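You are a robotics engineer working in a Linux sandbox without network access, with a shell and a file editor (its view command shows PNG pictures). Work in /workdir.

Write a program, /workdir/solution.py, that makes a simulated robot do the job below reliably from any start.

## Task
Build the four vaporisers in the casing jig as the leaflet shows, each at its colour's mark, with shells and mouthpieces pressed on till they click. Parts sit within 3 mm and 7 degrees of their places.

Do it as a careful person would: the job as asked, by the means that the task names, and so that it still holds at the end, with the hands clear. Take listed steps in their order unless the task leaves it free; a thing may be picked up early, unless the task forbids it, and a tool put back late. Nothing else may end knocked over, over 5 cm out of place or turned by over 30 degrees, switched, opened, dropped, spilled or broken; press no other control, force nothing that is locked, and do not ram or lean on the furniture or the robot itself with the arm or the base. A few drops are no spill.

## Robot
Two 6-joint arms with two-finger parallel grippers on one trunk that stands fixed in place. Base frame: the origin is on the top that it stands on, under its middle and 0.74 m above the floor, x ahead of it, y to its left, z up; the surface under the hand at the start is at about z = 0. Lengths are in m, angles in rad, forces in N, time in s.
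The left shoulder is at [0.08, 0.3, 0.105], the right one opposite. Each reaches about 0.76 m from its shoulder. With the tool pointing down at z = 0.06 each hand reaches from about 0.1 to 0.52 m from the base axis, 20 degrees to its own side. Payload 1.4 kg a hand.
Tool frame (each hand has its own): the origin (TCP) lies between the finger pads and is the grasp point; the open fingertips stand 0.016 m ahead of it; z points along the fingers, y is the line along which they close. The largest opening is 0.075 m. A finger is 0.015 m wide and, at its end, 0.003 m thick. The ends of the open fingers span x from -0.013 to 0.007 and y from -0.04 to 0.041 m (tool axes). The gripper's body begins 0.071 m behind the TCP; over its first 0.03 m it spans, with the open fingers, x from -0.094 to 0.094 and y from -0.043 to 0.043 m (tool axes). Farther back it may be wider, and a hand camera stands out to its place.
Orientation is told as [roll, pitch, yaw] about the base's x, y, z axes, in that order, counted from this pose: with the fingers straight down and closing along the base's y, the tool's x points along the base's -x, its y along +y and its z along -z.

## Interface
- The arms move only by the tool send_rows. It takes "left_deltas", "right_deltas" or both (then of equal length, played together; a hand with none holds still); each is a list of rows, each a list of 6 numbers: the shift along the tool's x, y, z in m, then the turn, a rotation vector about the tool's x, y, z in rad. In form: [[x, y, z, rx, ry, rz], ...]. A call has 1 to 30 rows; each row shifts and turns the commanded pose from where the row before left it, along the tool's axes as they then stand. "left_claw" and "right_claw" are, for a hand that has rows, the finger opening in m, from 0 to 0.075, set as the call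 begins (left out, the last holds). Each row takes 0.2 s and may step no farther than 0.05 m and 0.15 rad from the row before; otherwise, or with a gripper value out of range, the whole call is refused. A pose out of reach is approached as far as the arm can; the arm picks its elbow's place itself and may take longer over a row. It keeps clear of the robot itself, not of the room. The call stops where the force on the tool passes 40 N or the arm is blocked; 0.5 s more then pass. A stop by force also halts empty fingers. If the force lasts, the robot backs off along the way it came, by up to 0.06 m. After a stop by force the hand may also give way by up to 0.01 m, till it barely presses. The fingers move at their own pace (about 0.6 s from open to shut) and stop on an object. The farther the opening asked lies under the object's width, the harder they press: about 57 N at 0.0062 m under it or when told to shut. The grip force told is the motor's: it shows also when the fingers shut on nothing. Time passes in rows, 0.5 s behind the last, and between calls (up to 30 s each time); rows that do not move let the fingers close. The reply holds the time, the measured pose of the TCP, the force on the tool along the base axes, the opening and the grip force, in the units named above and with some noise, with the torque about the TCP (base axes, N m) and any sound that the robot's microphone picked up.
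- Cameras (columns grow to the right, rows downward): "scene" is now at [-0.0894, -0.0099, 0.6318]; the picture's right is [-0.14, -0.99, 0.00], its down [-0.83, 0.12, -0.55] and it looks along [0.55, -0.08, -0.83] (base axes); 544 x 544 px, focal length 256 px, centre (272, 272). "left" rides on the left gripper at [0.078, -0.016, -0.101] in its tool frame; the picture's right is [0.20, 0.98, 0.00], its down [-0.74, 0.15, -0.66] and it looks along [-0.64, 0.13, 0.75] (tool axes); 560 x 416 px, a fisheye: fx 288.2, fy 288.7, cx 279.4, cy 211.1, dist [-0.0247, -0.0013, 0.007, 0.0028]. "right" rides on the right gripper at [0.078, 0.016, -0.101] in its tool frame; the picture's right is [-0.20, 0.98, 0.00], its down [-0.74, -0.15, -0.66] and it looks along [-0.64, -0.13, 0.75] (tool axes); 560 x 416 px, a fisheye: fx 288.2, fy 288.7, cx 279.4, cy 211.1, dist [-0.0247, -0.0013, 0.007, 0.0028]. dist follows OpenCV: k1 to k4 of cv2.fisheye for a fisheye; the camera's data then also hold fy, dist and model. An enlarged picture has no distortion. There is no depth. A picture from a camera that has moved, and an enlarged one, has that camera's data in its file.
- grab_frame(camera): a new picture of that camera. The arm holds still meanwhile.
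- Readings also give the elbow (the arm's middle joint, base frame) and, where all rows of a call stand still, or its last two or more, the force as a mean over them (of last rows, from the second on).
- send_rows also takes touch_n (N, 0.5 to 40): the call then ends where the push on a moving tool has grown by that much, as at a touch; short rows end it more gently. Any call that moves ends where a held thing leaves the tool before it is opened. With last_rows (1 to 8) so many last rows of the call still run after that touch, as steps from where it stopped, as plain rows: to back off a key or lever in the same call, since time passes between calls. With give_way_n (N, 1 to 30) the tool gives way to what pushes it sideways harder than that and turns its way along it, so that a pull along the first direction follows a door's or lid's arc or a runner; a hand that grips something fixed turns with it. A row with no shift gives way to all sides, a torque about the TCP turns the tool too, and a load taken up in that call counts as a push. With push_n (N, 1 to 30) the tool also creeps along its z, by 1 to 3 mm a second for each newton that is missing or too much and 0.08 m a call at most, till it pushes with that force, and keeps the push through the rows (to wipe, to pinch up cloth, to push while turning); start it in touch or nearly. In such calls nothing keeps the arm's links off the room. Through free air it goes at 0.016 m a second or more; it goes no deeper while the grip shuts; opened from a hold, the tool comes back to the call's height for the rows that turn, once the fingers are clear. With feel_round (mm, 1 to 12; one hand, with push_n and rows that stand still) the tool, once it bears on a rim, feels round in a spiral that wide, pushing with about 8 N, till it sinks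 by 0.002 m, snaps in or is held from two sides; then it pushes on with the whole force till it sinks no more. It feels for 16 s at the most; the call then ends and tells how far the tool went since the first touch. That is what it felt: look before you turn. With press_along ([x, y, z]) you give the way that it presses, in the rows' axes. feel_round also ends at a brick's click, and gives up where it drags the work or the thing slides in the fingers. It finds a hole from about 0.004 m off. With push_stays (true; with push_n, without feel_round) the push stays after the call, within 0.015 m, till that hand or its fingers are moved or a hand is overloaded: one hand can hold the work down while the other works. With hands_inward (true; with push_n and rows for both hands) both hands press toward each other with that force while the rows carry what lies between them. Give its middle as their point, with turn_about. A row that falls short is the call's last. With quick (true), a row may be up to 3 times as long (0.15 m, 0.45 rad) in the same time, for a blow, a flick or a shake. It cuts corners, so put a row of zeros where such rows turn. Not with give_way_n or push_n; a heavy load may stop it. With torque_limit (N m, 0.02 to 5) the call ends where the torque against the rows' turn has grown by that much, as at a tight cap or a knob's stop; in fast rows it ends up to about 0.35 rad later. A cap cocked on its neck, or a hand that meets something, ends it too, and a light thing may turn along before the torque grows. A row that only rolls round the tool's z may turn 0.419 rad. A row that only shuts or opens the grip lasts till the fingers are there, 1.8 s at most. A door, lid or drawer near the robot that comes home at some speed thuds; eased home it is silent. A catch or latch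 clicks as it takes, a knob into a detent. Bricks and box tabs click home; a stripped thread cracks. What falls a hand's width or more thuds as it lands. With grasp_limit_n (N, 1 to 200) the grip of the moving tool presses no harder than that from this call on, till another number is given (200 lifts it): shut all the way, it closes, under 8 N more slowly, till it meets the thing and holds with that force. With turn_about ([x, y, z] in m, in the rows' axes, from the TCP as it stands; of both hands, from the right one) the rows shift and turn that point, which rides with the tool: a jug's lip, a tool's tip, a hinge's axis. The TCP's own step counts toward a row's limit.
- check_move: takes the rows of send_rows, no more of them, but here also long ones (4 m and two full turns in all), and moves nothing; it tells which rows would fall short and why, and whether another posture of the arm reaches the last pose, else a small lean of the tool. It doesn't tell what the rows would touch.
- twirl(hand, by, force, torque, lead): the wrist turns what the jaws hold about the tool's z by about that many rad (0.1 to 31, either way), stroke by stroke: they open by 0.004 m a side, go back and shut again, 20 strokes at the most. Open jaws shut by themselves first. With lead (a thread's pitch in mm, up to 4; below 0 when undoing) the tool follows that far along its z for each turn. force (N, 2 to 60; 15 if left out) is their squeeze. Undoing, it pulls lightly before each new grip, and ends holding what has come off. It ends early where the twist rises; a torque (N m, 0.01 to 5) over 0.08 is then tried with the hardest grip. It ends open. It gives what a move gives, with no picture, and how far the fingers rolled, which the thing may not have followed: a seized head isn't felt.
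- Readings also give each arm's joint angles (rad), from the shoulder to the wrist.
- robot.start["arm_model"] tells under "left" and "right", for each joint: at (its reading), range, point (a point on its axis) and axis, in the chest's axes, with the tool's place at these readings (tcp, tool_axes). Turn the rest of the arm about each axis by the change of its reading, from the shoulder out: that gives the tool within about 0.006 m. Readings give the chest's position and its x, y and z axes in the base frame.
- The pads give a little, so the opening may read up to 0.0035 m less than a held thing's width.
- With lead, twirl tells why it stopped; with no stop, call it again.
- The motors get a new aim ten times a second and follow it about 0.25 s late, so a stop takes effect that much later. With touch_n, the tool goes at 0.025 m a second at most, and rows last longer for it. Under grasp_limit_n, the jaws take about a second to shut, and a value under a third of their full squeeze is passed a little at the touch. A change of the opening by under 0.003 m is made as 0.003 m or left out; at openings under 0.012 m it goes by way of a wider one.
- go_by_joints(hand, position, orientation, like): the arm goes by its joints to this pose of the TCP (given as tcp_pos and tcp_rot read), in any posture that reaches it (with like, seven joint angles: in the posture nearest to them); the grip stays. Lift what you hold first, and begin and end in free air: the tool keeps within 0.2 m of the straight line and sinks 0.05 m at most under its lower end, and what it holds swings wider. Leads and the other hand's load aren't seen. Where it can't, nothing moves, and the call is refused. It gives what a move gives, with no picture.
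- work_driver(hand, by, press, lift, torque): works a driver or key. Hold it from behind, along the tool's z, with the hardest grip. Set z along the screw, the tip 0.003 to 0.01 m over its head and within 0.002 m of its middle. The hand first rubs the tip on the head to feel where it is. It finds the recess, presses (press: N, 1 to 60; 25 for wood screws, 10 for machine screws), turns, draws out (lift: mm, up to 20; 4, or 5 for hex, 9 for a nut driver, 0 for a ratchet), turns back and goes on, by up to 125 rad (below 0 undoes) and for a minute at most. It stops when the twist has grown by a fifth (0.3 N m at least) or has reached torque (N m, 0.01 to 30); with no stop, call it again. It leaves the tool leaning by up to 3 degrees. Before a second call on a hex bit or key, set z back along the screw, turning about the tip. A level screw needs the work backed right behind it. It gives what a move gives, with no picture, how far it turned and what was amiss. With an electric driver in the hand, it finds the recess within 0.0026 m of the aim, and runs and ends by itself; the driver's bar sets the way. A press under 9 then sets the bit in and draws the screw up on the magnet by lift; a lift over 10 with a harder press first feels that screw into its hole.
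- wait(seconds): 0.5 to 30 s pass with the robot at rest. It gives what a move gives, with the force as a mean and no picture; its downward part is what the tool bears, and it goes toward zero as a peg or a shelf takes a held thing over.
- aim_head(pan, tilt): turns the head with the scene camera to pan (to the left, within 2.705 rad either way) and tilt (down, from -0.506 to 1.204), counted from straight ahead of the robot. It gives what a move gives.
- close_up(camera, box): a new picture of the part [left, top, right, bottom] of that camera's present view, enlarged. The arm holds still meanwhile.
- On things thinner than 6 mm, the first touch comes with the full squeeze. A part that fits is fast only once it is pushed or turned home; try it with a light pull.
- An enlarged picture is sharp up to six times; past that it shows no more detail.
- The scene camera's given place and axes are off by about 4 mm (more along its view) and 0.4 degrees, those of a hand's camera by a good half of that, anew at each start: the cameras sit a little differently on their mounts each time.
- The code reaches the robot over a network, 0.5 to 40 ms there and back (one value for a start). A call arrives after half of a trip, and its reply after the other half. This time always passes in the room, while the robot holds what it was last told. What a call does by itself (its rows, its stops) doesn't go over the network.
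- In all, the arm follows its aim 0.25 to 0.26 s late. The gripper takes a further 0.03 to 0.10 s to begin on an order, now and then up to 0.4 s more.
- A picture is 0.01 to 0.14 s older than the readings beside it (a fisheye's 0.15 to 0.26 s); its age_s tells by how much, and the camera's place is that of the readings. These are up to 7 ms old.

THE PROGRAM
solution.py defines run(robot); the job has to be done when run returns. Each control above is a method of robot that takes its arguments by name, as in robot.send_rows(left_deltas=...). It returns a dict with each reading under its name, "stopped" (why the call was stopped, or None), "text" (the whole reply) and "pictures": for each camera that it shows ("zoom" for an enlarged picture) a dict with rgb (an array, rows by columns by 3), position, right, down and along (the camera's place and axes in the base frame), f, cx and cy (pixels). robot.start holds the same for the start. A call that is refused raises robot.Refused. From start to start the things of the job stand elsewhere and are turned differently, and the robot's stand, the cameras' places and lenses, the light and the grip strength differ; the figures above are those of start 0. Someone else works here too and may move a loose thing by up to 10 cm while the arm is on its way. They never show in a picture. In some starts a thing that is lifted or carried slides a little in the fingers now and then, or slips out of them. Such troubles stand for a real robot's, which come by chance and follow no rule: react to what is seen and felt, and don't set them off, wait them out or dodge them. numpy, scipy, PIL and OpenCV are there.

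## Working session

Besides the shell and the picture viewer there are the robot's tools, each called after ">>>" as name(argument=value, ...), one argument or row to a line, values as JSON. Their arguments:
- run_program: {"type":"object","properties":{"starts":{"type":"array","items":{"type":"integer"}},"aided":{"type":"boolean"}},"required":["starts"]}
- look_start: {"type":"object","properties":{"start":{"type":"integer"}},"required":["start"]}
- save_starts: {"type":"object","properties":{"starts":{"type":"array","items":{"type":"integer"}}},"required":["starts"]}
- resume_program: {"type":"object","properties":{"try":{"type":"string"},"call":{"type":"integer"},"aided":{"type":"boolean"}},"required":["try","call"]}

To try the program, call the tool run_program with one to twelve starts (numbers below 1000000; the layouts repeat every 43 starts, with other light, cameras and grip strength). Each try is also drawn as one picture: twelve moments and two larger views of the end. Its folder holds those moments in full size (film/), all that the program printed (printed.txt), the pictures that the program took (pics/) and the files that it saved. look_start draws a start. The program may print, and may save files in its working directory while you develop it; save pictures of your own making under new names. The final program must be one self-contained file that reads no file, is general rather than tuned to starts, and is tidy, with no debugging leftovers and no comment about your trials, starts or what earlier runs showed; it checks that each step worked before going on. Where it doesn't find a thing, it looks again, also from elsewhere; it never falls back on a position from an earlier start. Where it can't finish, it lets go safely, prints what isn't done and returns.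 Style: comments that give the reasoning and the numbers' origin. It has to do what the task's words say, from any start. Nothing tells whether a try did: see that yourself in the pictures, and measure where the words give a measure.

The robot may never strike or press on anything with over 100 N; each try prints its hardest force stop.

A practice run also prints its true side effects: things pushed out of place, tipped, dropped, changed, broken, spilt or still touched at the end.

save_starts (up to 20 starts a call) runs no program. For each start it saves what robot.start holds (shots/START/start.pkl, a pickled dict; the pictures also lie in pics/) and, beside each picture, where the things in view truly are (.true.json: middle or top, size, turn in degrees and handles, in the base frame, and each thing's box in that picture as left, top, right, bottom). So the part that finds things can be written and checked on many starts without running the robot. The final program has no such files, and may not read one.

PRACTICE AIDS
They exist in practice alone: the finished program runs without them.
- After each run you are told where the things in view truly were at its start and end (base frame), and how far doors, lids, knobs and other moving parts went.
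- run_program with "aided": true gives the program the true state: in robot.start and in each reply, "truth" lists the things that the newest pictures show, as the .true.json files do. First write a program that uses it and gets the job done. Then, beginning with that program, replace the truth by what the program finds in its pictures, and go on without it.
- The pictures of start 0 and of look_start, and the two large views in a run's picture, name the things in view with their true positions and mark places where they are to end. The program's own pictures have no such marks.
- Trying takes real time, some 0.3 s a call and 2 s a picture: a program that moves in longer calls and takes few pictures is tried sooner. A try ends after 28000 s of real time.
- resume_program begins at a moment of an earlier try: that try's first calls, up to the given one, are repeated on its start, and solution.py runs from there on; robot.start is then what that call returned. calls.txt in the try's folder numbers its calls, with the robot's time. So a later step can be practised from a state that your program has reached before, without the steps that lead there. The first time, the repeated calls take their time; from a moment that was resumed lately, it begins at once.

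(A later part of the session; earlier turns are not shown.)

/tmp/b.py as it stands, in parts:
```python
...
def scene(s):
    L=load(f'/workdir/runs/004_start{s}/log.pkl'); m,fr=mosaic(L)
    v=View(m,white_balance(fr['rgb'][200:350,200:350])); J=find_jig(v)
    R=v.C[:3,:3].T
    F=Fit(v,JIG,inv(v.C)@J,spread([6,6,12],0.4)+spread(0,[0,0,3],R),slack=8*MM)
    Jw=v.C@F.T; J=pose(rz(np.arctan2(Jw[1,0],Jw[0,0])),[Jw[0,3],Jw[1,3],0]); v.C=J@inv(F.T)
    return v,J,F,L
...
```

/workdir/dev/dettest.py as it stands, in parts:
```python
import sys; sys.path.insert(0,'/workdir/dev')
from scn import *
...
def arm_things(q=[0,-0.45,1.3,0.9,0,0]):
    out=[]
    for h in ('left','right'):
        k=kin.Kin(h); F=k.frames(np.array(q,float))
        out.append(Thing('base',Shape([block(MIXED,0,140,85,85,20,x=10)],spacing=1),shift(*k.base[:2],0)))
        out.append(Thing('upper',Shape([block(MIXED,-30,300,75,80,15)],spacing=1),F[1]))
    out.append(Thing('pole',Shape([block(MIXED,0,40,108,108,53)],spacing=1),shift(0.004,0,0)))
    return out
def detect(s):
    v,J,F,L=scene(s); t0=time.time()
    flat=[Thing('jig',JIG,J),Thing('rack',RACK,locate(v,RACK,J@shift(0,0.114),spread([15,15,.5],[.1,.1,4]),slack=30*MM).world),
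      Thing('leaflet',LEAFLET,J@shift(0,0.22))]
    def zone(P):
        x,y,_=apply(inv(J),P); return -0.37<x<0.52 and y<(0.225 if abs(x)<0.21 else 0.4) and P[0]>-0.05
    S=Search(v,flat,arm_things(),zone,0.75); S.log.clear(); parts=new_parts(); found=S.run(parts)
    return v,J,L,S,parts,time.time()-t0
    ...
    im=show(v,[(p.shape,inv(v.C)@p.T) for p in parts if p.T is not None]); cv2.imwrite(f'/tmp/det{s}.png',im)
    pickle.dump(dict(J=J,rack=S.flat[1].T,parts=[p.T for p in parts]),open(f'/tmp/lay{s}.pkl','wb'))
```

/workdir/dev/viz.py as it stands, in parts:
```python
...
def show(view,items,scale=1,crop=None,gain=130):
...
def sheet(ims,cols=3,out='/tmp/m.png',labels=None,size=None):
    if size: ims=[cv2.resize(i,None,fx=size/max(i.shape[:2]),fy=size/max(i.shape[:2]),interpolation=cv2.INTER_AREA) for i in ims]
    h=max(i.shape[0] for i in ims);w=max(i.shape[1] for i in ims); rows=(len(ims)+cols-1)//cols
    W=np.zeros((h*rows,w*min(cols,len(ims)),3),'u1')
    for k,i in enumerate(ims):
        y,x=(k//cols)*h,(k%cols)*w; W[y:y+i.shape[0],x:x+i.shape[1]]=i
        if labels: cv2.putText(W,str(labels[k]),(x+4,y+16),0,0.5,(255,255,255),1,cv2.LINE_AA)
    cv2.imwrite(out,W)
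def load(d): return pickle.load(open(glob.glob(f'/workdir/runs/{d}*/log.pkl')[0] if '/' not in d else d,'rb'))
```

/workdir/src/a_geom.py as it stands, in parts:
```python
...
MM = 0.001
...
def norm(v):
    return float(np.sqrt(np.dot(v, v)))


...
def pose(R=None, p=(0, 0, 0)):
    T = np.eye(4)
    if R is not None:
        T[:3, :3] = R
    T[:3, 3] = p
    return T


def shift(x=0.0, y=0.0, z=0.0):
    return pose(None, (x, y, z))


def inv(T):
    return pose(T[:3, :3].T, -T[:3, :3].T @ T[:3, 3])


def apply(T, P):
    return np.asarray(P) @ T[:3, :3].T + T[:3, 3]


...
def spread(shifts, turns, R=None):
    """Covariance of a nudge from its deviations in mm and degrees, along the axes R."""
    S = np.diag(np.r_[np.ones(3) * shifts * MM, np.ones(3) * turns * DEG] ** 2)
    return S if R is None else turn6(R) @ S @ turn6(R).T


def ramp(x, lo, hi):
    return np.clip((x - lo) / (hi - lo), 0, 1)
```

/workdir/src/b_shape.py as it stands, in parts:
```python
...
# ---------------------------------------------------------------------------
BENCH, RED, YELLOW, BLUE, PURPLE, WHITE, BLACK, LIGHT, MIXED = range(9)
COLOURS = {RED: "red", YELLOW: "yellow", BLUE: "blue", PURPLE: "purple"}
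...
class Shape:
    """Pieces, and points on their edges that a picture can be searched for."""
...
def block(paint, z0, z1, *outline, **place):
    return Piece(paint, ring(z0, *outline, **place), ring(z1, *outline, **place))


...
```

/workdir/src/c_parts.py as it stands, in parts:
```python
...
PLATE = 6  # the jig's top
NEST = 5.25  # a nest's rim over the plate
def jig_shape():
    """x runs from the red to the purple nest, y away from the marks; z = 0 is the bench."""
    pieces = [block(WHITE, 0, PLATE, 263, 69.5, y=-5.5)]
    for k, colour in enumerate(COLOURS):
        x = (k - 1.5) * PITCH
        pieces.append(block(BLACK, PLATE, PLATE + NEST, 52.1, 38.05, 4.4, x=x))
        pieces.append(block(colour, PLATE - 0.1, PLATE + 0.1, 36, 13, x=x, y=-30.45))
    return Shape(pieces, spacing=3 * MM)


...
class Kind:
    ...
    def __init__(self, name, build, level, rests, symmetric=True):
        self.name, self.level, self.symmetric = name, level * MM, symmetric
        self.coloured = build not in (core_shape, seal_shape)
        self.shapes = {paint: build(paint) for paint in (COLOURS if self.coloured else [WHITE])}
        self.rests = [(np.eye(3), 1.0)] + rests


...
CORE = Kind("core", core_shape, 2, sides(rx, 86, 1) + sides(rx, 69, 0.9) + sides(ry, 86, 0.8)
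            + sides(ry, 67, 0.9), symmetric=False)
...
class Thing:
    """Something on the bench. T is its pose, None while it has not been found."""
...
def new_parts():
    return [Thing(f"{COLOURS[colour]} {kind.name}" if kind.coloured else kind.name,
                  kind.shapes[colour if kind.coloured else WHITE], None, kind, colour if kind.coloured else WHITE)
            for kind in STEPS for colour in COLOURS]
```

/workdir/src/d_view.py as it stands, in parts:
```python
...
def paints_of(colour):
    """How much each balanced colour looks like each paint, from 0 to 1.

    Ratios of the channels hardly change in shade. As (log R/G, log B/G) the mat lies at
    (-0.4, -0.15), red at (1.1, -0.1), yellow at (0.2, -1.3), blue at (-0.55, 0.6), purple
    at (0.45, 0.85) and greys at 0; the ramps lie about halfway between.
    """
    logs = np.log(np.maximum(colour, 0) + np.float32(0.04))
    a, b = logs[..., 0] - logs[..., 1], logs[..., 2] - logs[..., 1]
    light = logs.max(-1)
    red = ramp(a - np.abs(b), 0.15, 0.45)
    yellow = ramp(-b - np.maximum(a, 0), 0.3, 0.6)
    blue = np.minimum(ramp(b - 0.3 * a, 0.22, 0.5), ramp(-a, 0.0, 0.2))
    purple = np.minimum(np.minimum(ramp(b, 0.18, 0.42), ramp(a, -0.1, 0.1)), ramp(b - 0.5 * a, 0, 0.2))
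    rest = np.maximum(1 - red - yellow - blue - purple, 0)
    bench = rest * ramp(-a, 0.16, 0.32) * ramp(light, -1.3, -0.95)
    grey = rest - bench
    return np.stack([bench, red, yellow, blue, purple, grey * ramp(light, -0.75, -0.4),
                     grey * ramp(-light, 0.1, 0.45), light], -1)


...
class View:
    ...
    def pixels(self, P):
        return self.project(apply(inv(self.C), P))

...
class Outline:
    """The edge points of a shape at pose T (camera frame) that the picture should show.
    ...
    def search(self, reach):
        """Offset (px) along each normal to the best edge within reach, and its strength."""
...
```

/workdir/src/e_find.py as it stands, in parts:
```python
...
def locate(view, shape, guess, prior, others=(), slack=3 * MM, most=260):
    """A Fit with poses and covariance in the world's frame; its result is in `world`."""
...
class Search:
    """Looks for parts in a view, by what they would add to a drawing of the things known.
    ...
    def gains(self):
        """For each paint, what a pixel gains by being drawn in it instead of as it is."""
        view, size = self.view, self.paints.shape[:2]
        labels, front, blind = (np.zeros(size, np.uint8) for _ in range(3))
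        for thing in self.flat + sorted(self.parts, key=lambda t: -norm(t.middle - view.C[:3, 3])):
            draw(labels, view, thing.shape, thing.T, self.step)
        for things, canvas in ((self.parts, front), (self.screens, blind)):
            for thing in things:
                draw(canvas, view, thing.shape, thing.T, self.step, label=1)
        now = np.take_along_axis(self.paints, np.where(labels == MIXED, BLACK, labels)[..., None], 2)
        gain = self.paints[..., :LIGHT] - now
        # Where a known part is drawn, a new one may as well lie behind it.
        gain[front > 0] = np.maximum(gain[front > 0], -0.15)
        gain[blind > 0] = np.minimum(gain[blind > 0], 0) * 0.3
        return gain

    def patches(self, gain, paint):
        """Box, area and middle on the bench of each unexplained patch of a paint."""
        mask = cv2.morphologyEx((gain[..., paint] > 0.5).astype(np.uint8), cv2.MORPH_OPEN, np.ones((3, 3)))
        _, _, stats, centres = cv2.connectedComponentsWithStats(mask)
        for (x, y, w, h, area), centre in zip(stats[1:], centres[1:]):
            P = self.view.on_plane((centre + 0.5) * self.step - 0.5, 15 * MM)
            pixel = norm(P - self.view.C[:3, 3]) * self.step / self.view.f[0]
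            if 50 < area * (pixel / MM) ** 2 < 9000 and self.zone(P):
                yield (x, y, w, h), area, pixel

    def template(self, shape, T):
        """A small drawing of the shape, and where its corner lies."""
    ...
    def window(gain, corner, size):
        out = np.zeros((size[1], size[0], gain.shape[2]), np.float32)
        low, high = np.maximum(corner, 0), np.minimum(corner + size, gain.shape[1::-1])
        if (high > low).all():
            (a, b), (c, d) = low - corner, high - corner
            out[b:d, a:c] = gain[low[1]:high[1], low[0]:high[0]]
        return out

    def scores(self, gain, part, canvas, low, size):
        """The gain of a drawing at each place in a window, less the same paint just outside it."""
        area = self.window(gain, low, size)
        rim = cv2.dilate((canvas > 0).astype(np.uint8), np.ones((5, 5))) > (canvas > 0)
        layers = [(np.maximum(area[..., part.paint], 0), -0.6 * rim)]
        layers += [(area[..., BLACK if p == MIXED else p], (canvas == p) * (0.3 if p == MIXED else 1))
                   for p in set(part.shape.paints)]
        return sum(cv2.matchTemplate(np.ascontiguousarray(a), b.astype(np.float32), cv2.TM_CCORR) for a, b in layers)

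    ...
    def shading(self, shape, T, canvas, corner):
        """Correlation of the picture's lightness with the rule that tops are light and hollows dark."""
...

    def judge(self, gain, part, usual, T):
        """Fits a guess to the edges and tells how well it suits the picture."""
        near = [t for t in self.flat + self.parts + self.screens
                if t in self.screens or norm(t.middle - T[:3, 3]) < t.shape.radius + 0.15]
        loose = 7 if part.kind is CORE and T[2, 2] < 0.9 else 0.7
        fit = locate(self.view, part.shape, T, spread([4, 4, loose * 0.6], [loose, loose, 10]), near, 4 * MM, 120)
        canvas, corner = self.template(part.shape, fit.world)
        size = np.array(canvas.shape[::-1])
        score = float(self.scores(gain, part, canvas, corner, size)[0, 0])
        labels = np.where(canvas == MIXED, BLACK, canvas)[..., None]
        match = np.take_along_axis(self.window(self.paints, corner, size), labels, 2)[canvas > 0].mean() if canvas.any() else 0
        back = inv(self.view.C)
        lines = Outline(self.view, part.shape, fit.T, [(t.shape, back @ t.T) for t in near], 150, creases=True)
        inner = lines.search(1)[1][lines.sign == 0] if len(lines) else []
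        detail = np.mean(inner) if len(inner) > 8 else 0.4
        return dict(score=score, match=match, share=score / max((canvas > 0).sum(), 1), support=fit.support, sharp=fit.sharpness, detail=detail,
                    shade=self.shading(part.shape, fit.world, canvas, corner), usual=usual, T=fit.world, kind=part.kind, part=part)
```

```bash
cd /workdir && python3 - <<'E'
s=open('src/b_shape.py').read()
s=s.replace("WHITE, BLACK, LIGHT, MIXED = range(9)","WHITE, BLACK, MIXED, LIGHT = range(9)")
open('src/b_shape.py','w').write(s)
s=open('src/d_view.py').read()
s=s.replace("grey * ramp(-light, 0.1, 0.45), light], -1)","grey * ramp(-light, 0.1, 0.45), grey, light], -1)")
open('src/d_view.py','w').write(s)
s=open('src/c_parts.py').read()
s=s.replace("""        pieces.append(block(colour,""","""        pieces.append(block(MIXED, PLATE + NEST, PLATE + NEST + 0.05, 43, 29, 10, x=x))
        pieces.append(block(colour,""")
open('src/c_parts.py','w').write(s)
s=open('src/e_find.py').read()
s=s.replace("np.where(labels == MIXED, BLACK, labels)[..., None]","labels[..., None]")
s=s.replace("[(area[..., BLACK if p == MIXED else p], (canvas == p) * (0.3 if p == MIXED else 1))\n                   for p in set(part.shape.paints)]","[(area[..., p], canvas == p) for p in set(part.shape.paints)]")
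a=s.index("    def judge(self");
s=s[:a]+'''    def judge(self, gain, part, usual, T):
        """Fits a guess to the edges. Returns how likely it is beside other readings, how well it
        suits the picture (about 3.4 for a part in plain view, under 2.5 for a false one), and its pose."""
        near = [t for t in self.flat + self.parts + self.screens
                if t in self.screens or norm(t.middle - T[:3, 3]) < t.shape.radius + 0.15]
        loose = 7 if part.kind is CORE and T[2, 2] < 0.9 else 0.7
        fit = locate(self.view, part.shape, T, spread([4, 4, loose * 0.6], [loose, loose, 10]), near, 4 * MM, 120)
        canvas, corner = self.template(part.shape, fit.world)
        size = np.array(canvas.shape[::-1])
        score = float(self.scores(gain, part, canvas, corner, size)[0, 0])
        if score < 0.2 * max((canvas > 0).sum(), 10) or not self.zone(apply(fit.world, part.shape.centre)):
            return -np.inf, 0.0, T
        match = np.take_along_axis(self.window(self.paints, corner, size), canvas[..., None], 2)[canvas > 0].mean()
        back = inv(self.view.C)
        lines = Outline(self.view, part.shape, fit.T, [(t.shape, back @ t.T) for t in near], 150, creases=True)
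        creases = lines.search(1)[1][lines.sign == 0] if len(lines) else []
        suits = (match + fit.support + (np.mean(creases) if len(creases) > 8 else 0.4)
                 + self.shading(part.shape, fit.world, canvas, corner))
        area = score * (self.step * norm(fit.T[:3, 3]) / self.view.f[0] / MM) ** 2
        return np.log(area) + suits + 0.5 * fit.sharpness + 0.7 * usual, suits, fit.world

    def run(self, missing, known=()):
        """Gives each missing part that is seen its pose; returns those parts."""
        self.parts, missing, readings, found = list(known), list(missing), {}, []
        while missing:
            gain, options = self.gains(), []
            for paint in {part.paint for part in missing}:
                kinds = {p.kind: p for p in missing if p.paint == paint}
                for box, area in self.patches(gain, paint):
                    key = (paint, *box, area)
                    if key not in readings:
                        guesses = sorted((g for p in kinds.values() for g in self.guesses(gain, p, box, area)),
                                         key=lambda g: -g[0])
                        readings[key] = [(*self.judge(gain, *g[1:]), g[1].kind) for g in guesses[:8]
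                                         if g[0] > max(0.62 * guesses[0][0], 0.2 * area)]
                    options += [(likely, T, kinds[kind], key) for likely, suits, T, kind in readings[key]
                                if kind in kinds and suits > 2.45]
            if not options:
                break
            _, T, part, key = max(options, key=lambda option: option[0])
            part.T, readings[key] = T, []
            missing.remove(part)
            self.parts.append(part)
            found.append(part)
            # Readings of other patches that this part has just explained are void.
            for key, old in list(readings.items()):
                if any(norm(apply(r[2], r[3].centre) - part.middle) < 0.06 for r in old):
                    del readings[key]
        return found
'''
s=s.replace('''yield (x, y, w, h), area, pixel''','''yield (x, y, w, h), area''').replace('"""Box, area and middle on the bench of each','"""Box and area of each')
open('src/e_find.py','w').write(s)
s=open('src/c_parts.py').read()
s=s.replace("        self.rests = [","        self.centre = next(iter(self.shapes.values())).centre\n        self.rests = [")
open('src/c_parts.py','w').write(s)
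s=open('dev/dettest.py').read()
s=s.replace("S.log.clear(); ","").replace("block(MIXED,0,140,85,85,20,x=10)","block(MIXED,0,135,80,84,20,x=8)").replace("block(MIXED,-30,300,75,80,15)","block(MIXED,10,300,85,85,15)")
s=s.replace("J@shift(0,0.22))]","J@shift(0,0.22))]+[Thing('plate',Shape([block(BLACK,0,3,72,204)],spacing=1),shift(0.06,y)) for y in (-.3,.3)]")
open('dev/dettest.py','w').write(s)
E
export OMP_NUM_THREADS=1 OPENBLAS_NUM_THREADS=1; (python3 dev/dettest.py 0 1 2 3 5 6 > /tmp/o1 2>&1 & python3 dev/dettest.py 7 10 11 12 13 14 > /tmp/o2 2>&1; wait; cat /tmp/o1 /tmp/o2 | grep -v " off ")
```

```text
start 0 found 19 truth 16 time 14.1 missing ['purple end cap']
   no purple end cap (0.085, -0.011, 0.009)
    padded core [0.332, 0.035, 0.028] [-0.8  0.7  0.2] tilt 67 67 dyaw 9
start 1 found 19 truth 16 time 16.2 missing ['purple end cap']
   no purple end cap (0.454, 0.17, 0.009)
    padded core [0.384, 0.042, 0.028] [-1.5 -0.1  1. ] tilt 66 67 dyaw 9
start 2 found 19 truth 16 time 14.9 missing ['core']
    padded core [0.263, 0.085, 0.046] [-40.9  90.4  -5.7] tilt 0 0 dyaw -164
start 3 found 19 truth 16 time 21.1 missing ['top seal']
start 5 found 19 truth 16 time 15.5 missing ['top seal']
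    padded core [0.269, -0.09, 0.046] [-0.1 -0.1  0.3] tilt 0 1 dyaw -179
    top seal [0.111, -0.414, 0.007] [94.  17.9  0. ] tilt 0 2 dyaw 16
start 6 found 20 truth 16 time 17.8 missing []
start 7 found 20 truth 16 time 15.1 missing []
start 10 found 20 truth 16 time 15.3 missing []
    padded core [0.267, -0.021, 0.046] [0.1 0.5 0.3] tilt 0 0 dyaw -178
start 11 found 20 truth 16 time 13.8 missing []
start 12 found 20 truth 16 time 14.7 missing []
    padded core [0.149, 0.417, 0.04] [-1.7  0.   0.1] tilt 0 0 dyaw 179
start 13 found 20 truth 16 time 18.4 missing []
start 14 found 18 truth 16 time 13.7 missing ['yellow end cap', 'core']
   no yellow end cap (0.157, 0.335, 0.009)
    padded core [0.264, 0.194, 0.046] [-103.5  -67.    -5.5] tilt 0 0 dyaw -139
```

```bash
cd /workdir && cat > /tmp/a.py <<'E'
import sys; sys.path.insert(0,'/workdir/dev')
from dettest import *
ims=[]
for s,c in ((0,(0.085,-0.011,0.009)),(1,(0.454,0.17,0.009)),(2,(0.263,0.085,0.046)),(14,(0.264,0.194,0.046)),(14,(0.157,0.335,0.009))):
    v,J,F,L=scene(s); lay=pickle.load(open(f'/tmp/lay{s}.pkl','rb')); parts=new_parts()
    for p,T in zip(parts,lay['parts']): p.T=T
    flat=[Thing('jig',JIG,J),Thing('rack',RACK,lay['rack']),Thing('leaflet',LEAFLET,J@shift(0,0.22))]
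    S=Search(v,flat,arm_things(),lambda P:norm(P[:2]-np.array(c[:2]))<0.07,0.75); S.parts=[p for p in parts if p.T is not None]; gain=S.gains()
    u=v.pixels(np.array(c)); crop=np.r_[u-80,u+80]; items=[]
    for p in parts:
        if p.T is None:
            for box,area in S.patches(gain,p.paint):
                G=sorted(S.guesses(gain,p,box,area),key=lambda g:-g[0])
                for g in G[:2]:
                    r=S.judge(gain,*g[1:]); print(s,p.name,area,round(g[0]),np.round(r[:2],2),round(np.degrees(np.arccos(r[2][2,2]))),(apply(r[2],p.shape.centre)-c).round(3))
                    if not items: items.append((p.shape,inv(v.C)@r[2]))
    ims.append(show(v,items,2,crop)); g=np.clip(gain[...,[WHITE,BLACK,PURPLE]],0,1); k=S.step; a=(crop/k).astype(int)
    ims.append(cv2.resize((g[a[1]:a[3],a[0]:a[2]]*255).astype('u1'),(320,320),interpolation=0))
sheet(ims,4)
E
python3 /tmp/a.py
```

```text
0 purple end cap 299 300 [9.3 2.2] 0 [ 0.001 -0.002 -0.   ]
0 purple end cap 299 275 [8.79 2.18] 180 [-0.002 -0.002 -0.001]
1 purple end cap 99 80 [-inf   0.] 0 [ 0.002  0.002 -0.   ]
1 purple end cap 99 72 [-inf   0.] 90 [-0.001  0.001  0.003]
2 core 114 229 [9.07 2.06] 0 [ 0.005  0.006 -0.   ]
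2 core 114 218 [8.66 1.85] 0 [0.008 0.007 0.   ]
14 core 79 173 [8.76 2.19] 87 [ 0.014  0.013 -0.03 ]
14 core 79 156 [-inf   0.] 67 [ 0.006  0.007 -0.015]
14 core 84 164 [-inf   0.] 86 [ 0.01   0.01  -0.024]
14 core 84 153 [-inf   0.] 67 [ 0.006  0.007 -0.015]
```

View /tmp/m.png

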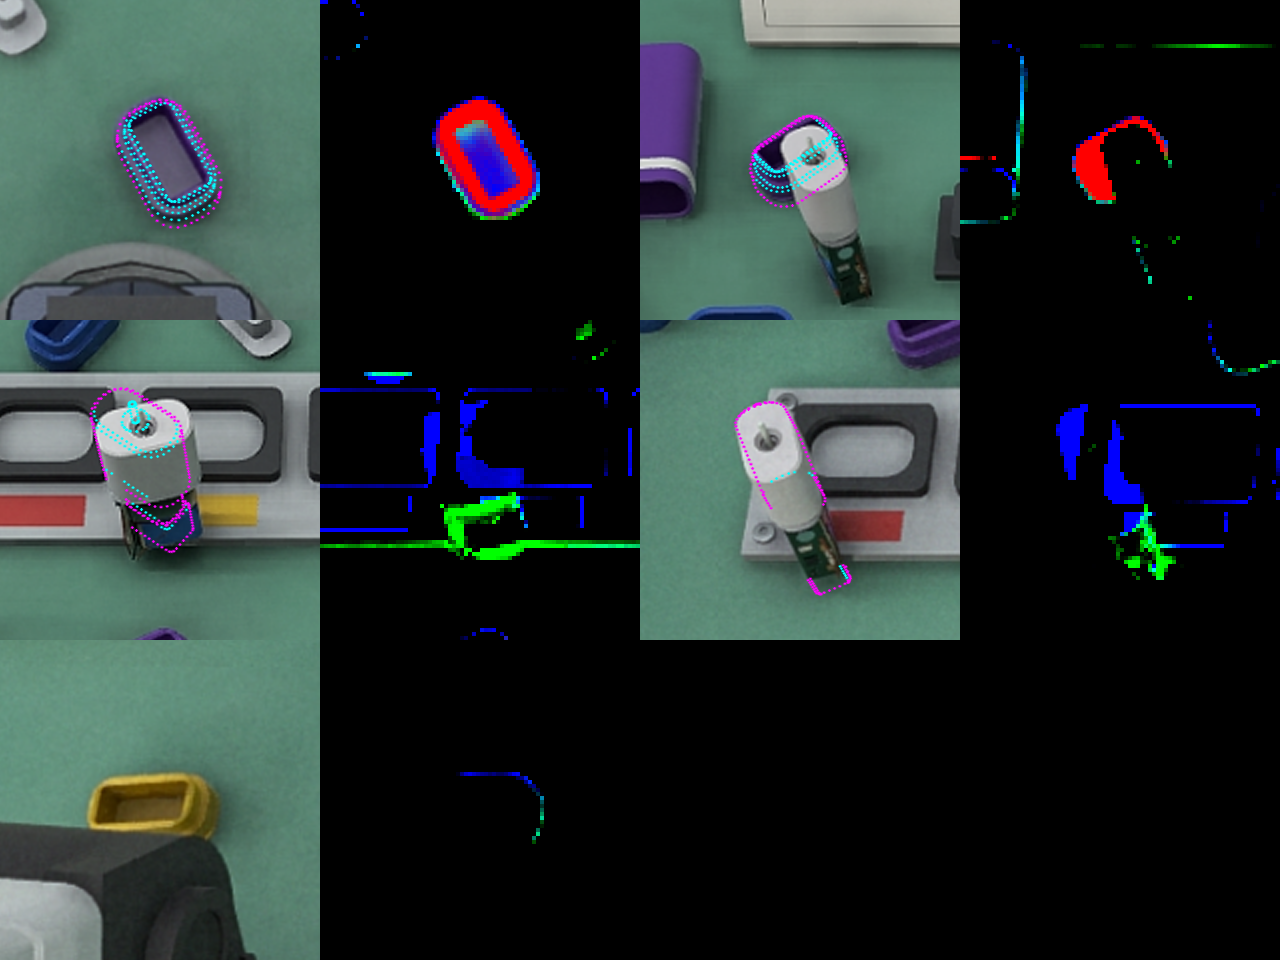

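```bash
cd /workdir && ls -la src dev && wc -l src/* dev/*.py
```

```text
dev:
total 60
drwxr-xr-x 3 agent agent 4096 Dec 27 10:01 .
drwxr-xr-x 8 agent agent 4096 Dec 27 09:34 ..
drwxr-xr-x 2 agent agent 4096 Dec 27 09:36 __pycache__
-rw-r--r-- 1 agent agent 2046 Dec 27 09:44 calfit.py
-rw-r--r-- 1 agent agent 1651 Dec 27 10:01 detfeat.py
-rw-r--r-- 1 agent agent 2332 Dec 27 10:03 dettest.py
-rw-r--r-- 1 agent agent 3611 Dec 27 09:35 exp.py
-rw-r--r-- 1 agent agent 3293 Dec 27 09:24 kin.py
-rw-r--r-- 1 agent agent 1585 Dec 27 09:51 mkobs.py
-rw-r--r-- 1 agent agent 3879 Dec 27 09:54 models.py
-rw-r--r-- 1 agent agent  830 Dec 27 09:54 mos.py
-rw-r--r-- 1 agent agent 1277 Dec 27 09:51 partfit.py
-rw-r--r-- 1 agent agent 1812 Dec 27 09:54 scn.py
-rw-r--r-- 1 agent agent 2225 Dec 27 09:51 shapefit.py
-rw-r--r-- 1 agent agent 1464 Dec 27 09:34 viz.py

src:
total 64
drwxr-xr-x 3 agent agent  4096 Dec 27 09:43 .
drwxr-xr-x 8 agent agent  4096 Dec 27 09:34 ..
drwxr-xr-x 2 agent agent  4096 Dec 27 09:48 __pycache__
-rw-r--r-- 1 agent agent  2342 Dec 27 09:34 a_geom.py
-rw-r--r-- 1 agent agent  4283 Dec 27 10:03 b_shape.py
-rw-r--r-- 1 agent agent  5992 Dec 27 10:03 c_parts.py
-rw-r--r-- 1 agent agent 13058 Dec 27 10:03 d_view.py
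-rw-r--r-- 1 agent agent 12622 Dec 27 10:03 e_find.py
      0 src/__pycache__
     99 src/a_geom.py
     88 src/b_shape.py
    130 src/c_parts.py
    250 src/d_view.py
    223 src/e_find.py
     40 dev/calfit.py
     25 dev/detfeat.py
     39 dev/dettest.py
     61 dev/exp.py
     75 dev/kin.py
     30 dev/mkobs.py
     47 dev/models.py
     16 dev/mos.py
     30 dev/partfit.py
     18 dev/scn.py
     34 dev/shapefit.py
     22 dev/viz.py
   1227 totalwc: src/__pycache__: Is a directory
```

```bash
cd /workdir && cat src/a_geom.py src/b_shape.py src/c_parts.py
```

```text
import itertools

import cv2
import numpy as np
from scipy.spatial import ConvexHull
from scipy.spatial.transform import Rotation

# ---------------------------------------------------------------------------
# Geometry. Poses are 4x4 matrices; lengths in m, angles in rad.
# ---------------------------------------------------------------------------
MM = 0.001
DEG = np.pi / 180
UP = np.array([0.0, 0.0, 1.0])
DOWN = np.diag([-1.0, 1.0, -1.0])  # the tool's axes at roll = pitch = yaw = 0


def norm(v):
    return float(np.sqrt(np.dot(v, v)))


def unit(v):
    return v / (np.linalg.norm(v, axis=-1, keepdims=True) + 1e-12)


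def wrap(angle, period=2 * np.pi):
    return (angle + period / 2) % period - period / 2


def skew(v):
    return np.array([[0, -v[2], v[1]], [v[2], 0, -v[0]], [-v[1], v[0], 0]])


def rot(v):
    """Rotation matrix of a rotation vector."""
    return cv2.Rodrigues(np.array(v, float))[0]


def rotvec(R):
    return Rotation.from_matrix(R).as_rotvec()


def rx(a):
    c, s = np.cos(a), np.sin(a)
    return np.array([[1, 0, 0], [0, c, -s], [0, s, c]])


def ry(a):
    c, s = np.cos(a), np.sin(a)
    return np.array([[c, 0, s], [0, 1, 0], [-s, 0, c]])


def rz(a):
    c, s = np.cos(a), np.sin(a)
    return np.array([[c, -s, 0], [s, c, 0], [0, 0, 1]])


def pose(R=None, p=(0, 0, 0)):
    T = np.eye(4)
    if R is not None:
        T[:3, :3] = R
    T[:3, 3] = p
    return T


def shift(x=0.0, y=0.0, z=0.0):
    return pose(None, (x, y, z))


def inv(T):
    return pose(T[:3, :3].T, -T[:3, :3].T @ T[:3, 3])


def apply(T, P):
    return np.asarray(P) @ T[:3, :3].T + T[:3, 3]


def nudge(T, d):
    """T shifted by d[:3] and turned about its own origin by d[3:], both in the outer axes."""
    return pose(rot(d[3:]) @ T[:3, :3], T[:3, 3] + d[:3])


def gap(A, B):
    """The nudge that takes pose A to pose B."""
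    return np.r_[B[:3, 3] - A[:3, 3], rotvec(B[:3, :3] @ A[:3, :3].T)]


def turn6(R):
    """R as it acts on a nudge."""
    return np.kron(np.eye(2), R)


def spread(shifts, turns, R=None):
    """Covariance of a nudge from its deviations in mm and degrees, along the axes R."""
    S = np.diag(np.r_[np.ones(3) * shifts * MM, np.ones(3) * turns * DEG] ** 2)
    return S if R is None else turn6(R) @ S @ turn6(R).T


def ramp(x, lo, hi):
    return np.clip((x - lo) / (hi - lo), 0, 1)
from a_geom import *  # DEV


# ---------------------------------------------------------------------------
# Shapes: every thing is a union of painted convex pieces.
# ---------------------------------------------------------------------------
BENCH, RED, YELLOW, BLUE, PURPLE, WHITE, BLACK, MIXED, LIGHT = range(9)
COLOURS = {RED: "red", YELLOW: "yellow", BLUE: "blue", PURPLE: "purple"}


def ring(z, length, width, radius=0.0, x=0.0, y=0.0):
    """Corner points (m) of a rounded rectangle given in mm."""
    arc = np.linspace(0, np.pi / 2, 7 if radius > 4.5 else 4 if radius > 0 else 1)
    points = []
    for k, (sx, sy) in enumerate(((1, 1), (-1, 1), (-1, -1), (1, -1))):
        for a in arc + k * np.pi / 2:
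            points.append((x + sx * (length / 2 - radius) + radius * np.cos(a),
                           y + sy * (width / 2 - radius) + radius * np.sin(a), z))
    return np.array(points) * MM


def along_edges(A, B, spacing):
    """Evenly spaced points on the segments A-B, with the index of each one's segment."""
    counts = np.maximum(1, np.round(np.linalg.norm(B - A, axis=1) / spacing)).astype(int)
    index = np.repeat(np.arange(len(A)), counts)
    part = np.concatenate([(np.arange(n) + 0.5) / n for n in counts])[:, None]
    return A[index] + part * (B - A)[index], index


class Piece:
    """The convex hull of some points."""

    def __init__(self, paint, *points, dark=False):
        self.paint, self.dark = paint, dark
        hull = ConvexHull(np.vstack(points))
        self.corners = hull.points[hull.vertices]
        self.middle, self.span = self.corners.mean(0), (self.corners[:, 2].min(), self.corners[:, 2].max())
        self.planes = np.unique(hull.equations.round(6), axis=0)
        normals = hull.equations[:, :3]
        edges = [(*np.delete(hull.simplices[i], k), i, j)
                 for i, row in enumerate(hull.neighbors) for k, j in enumerate(row)
                 if i < j and normals[i] @ normals[j] < 0.9995]
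        a, b, i, j = np.array(edges).T
        self.edges = hull.points[a], hull.points[b], normals[i], normals[j]


class Shape:
    """Pieces, and points on their edges that a picture can be searched for."""

    def __init__(self, pieces, spacing=2 * MM):
        self.pieces = pieces
        self.corners = np.vstack([p.corners for p in pieces])
        self.low, self.high = self.corners.min(0), self.corners.max(0)
        self.centre = (self.low + self.high) / 2
        self.radius = np.linalg.norm(self.corners - self.centre, axis=1).max()
        A, B, n1, n2 = (np.vstack(column) for column in zip(*(p.edges for p in pieces)))
        self.points, i = along_edges(A, B, spacing)
        self.tangents, self.n1, self.n2 = unit(B - A)[i], n1[i], n2[i]
        self.crease = (self.n1 * self.n2).sum(1) < 0.8
        self.planes = np.vstack([p.planes for p in pieces])
        self.first = np.cumsum([0] + [len(p.planes) for p in pieces[:-1]])
        self.paints = np.array([p.paint for p in pieces])

    def hit(self, T, rays):
        """Depth and piece where rays from the origin first meet the shape at pose T."""
        eye = inv(T)[:3, 3]
        slope = (rays @ T[:3, :3] @ self.planes[:, :3].T).astype(np.float32)
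        height = (self.planes[:, :3] @ eye + self.planes[:, 3]).astype(np.float32)
        t = -height / np.where(np.abs(slope) < 1e-9, np.float32(1e-9), slope)
        enter = np.maximum.reduceat(np.where(slope < 0, t, -np.inf), self.first, axis=1)
        leave = np.minimum.reduceat(np.where(slope >= 0, t, np.inf), self.first, axis=1)
        enter[(enter > leave) | (enter < 0)] = np.inf
        nearest = enter.argmin(1)
        return enter[np.arange(len(rays)), nearest], nearest

    def distance(self, P):
        """Signed distance of points from the shape; a little too small beside corners."""
        heights = P @ self.planes[:, :3].T + self.planes[:, 3]
        return np.maximum.reduceat(heights, self.first, axis=1).min(1)


def block(paint, z0, z1, *outline, **place):
    return Piece(paint, ring(z0, *outline, **place), ring(z1, *outline, **place))


def hollow(paint, z, *outline):
    """The mouth of a hollow in a face at height z, as a dark film on that face."""
    return Piece(paint, ring(z - 0.03, *outline), ring(z + 0.03, *outline), dark=True)
from b_shape import *  # DEV

# ---------------------------------------------------------------------------
# The things of the job. Sizes are in mm, measured from their outlines in enlarged pictures.
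# A part's origin is the middle of its underside as built, z up, x along its length.
# ---------------------------------------------------------------------------
BODY = (38, 24, 9)  # length, width and corner radius of cap, shell and mouthpiece
SPIGOT = (33.7, 19.7, 7)  # what cap and mouthpiece push into the shell


def inset(outline, by):
    return tuple(size - k * by for size, k in zip(outline, (2, 2, 1)))


def cap_shape(paint):
    spigot = Piece(paint, ring(9, *SPIGOT), ring(15.7, *SPIGOT), ring(17, *inset(SPIGOT, 1.3)))
    return Shape([block(paint, 0, 9, *BODY), spigot, hollow(paint, 17, 29, 15, 2)])


def shell_shape(paint):
    pieces = [block(paint, 0, 61.9, *BODY), block(WHITE, 61.9, 67, *BODY), block(paint, 67, 73, *BODY)]
    return Shape(pieces + [hollow(paint, z, 34, 20, 7) for z in (0, 73)])


def mouthpiece_shape(paint):
    root, tip = (23.5, 10.4, 4.8), (22.6, 10.4, 4.8)
    return Shape([Piece(paint, ring(0, *inset(SPIGOT, 1)), ring(1, *SPIGOT), ring(5, *SPIGOT)),
                  Piece(paint, ring(5, *BODY), ring(12.5, *BODY), ring(19.4, *root)),
                  Piece(paint, ring(19.4, *root), ring(30.2, *tip), ring(31.5, *inset(tip, 1.3))),
                  hollow(paint, 0, 27, 13, 4), hollow(paint, 31.5, 9, 3, 1.4)])


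def core_shape(_):
    """Battery towards -x, circuit board towards +x, pad and pin on top."""
    pad, battery = (31.6, 18.4, 8), (20.6, 13, 1.6)
    return Shape([Piece(WHITE, ring(38, *pad), ring(69.3, *pad), ring(70.5, *inset(pad, 1.2))),
                  Piece(BLUE, ring(3.4, *inset(battery, 1), x=-2), ring(4.4, *battery, x=-2),
                        ring(20.3, *battery, x=-2), ring(21.3, *inset(battery, 1), x=-2)),
                  block(BLACK, 21.3, 38, 21.8, 14.3, 6.9, x=-1.1),
                  block(MIXED, 0, 38, 4.7, 14, x=10.6),
                  block(WHITE, 70.5, 80, 2.1, 2.1, 1), hollow(WHITE, 70.5, 9, 9, 4.4)])


def seal_shape(_):
    boss = (16, 9, 2.5)
    return Shape([block(WHITE, 0, 1.9, 32, 18, 6.8),
                  Piece(WHITE, ring(1.9, *boss), ring(13, *boss), ring(13.6, *inset(boss, 0.6))),
                  hollow(BLACK, 13.6, 3.3, 3.3, 1.6)], spacing=1.5 * MM)


PITCH = 62  # from nest to nest
PLATE = 6  # the jig's top
NEST = 5.25  # a nest's rim over the plate


def jig_shape():
    """x runs from the red to the purple nest, y away from the marks; z = 0 is the bench."""
    pieces = [block(WHITE, 0, PLATE, 263, 69.5, y=-5.5)]
    for k, colour in enumerate(COLOURS):
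        x = (k - 1.5) * PITCH
        pieces.append(block(BLACK, PLATE, PLATE + NEST, 52.1, 38.05, 4.4, x=x))
        pieces.append(block(MIXED, PLATE + NEST, PLATE + NEST + 0.05, 43, 29, 10, x=x))
        pieces.append(block(colour, PLATE - 0.1, PLATE + 0.1, 36, 13, x=x, y=-30.45))
    return Shape(pieces, spacing=3 * MM)


JIG = jig_shape()

# Sections through a finger: z, x from, x to, inner and outer face counted from the opening.
FINGER = [(16, -7.2, 5.5, -0.1, 2.8), (-11.1, -30.9, 5.2, 0.85, 7.9), (-46, -62.3, 4.9, 3.0, 22.8),
          (-56, -94, 4.9, 3.5, 26), (-75, -94, 4.9, 3.5, 26)]


def fingers_shape(opening):
    """The gripper as its own camera sees it, in the tool's frame."""
    pieces = [block(MIXED, -100, -71, 112, 90, x=-38)]
    for side in (1, -1):
        cuts = [np.array([(x, side * (opening / MM / 2 + y), z) for x in (x0, x1) for y in (y0, y1)]) * MM
                for z, x0, x1, y0, y1 in FINGER]
        pieces += [Piece(BLACK, *cuts[:2]), Piece(BLACK, *cuts[1:3]), Piece(MIXED, *cuts[2:])]
    return Shape(pieces)


RACK = Shape([block(BLACK, 0, 4, 244, 40)]
             + [block(BLACK, 4, 20, 42, 28, 3, x=(k - 1.5) * PITCH) for k in range(4)], spacing=3 * MM)
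LEAFLET = Shape([Piece(WHITE, ring(0, 424, 190, y=95), ring(258, 424, 4, y=152))], spacing=6 * MM)
LID_HANDLE = block(BLUE, 90, 111.3, 15.3, 55.2, 4)
LID = Shape([LID_HANDLE, block(MIXED, 0, 92, 118, 200)], spacing=6 * MM)


class Kind:
    """A kind of part: the height (mm) of its underside over the plate when built, and the
    ways it can lie as (turn from upright, how usual that is)."""

    def __init__(self, name, build, level, rests, symmetric=True):
        self.name, self.level, self.symmetric = name, level * MM, symmetric
        self.coloured = build not in (core_shape, seal_shape)
        self.shapes = {paint: build(paint) for paint in (COLOURS if self.coloured else [WHITE])}
        self.centre = next(iter(self.shapes.values())).centre
        self.rests = [(np.eye(3), 1.0)] + rests


def sides(turn, degrees, usual):
    return [(turn(sign * degrees * DEG), usual) for sign in (1, -1)]


CAP = Kind("end cap", cap_shape, 0, [(rx(np.pi), 0.5), (rx(90 * DEG), 0.4)])
CORE = Kind("core", core_shape, 2, sides(rx, 86, 1) + sides(rx, 69, 0.9) + sides(ry, 86, 0.8)
            + sides(ry, 67, 0.9), symmetric=False)
SHELL = Kind("shell", shell_shape, 9, [(rx(90 * DEG), 1), (ry(90 * DEG), 0.5), (rx(np.pi), 0.6)])
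SEAL = Kind("top seal", seal_shape, 72.5, [(rx(np.pi), 0.4), (rx(110 * DEG), 0.5)])
MOUTHPIECE = Kind("mouthpiece", mouthpiece_shape, 77, [(rx(111 * DEG), 1), (rx(np.pi), 0.4)])
STEPS = (CAP, CORE, SHELL, SEAL, MOUTHPIECE)  # the leaflet's order


class Thing:
    """Something on the bench. T is its pose, None while it has not been found."""

    def __init__(self, name, shape, T=None, kind=None, paint=None):
        self.name, self.shape, self.T, self.kind, self.paint = name, shape, T, kind, paint

    @property
    def middle(self):
        return apply(self.T, self.shape.centre)


def new_parts():
    return [Thing(f"{COLOURS[colour]} {kind.name}" if kind.coloured else kind.name,
                  kind.shapes[colour if kind.coloured else WHITE], None, kind, colour if kind.coloured else WHITE)
            for kind in STEPS for colour in COLOURS]
```

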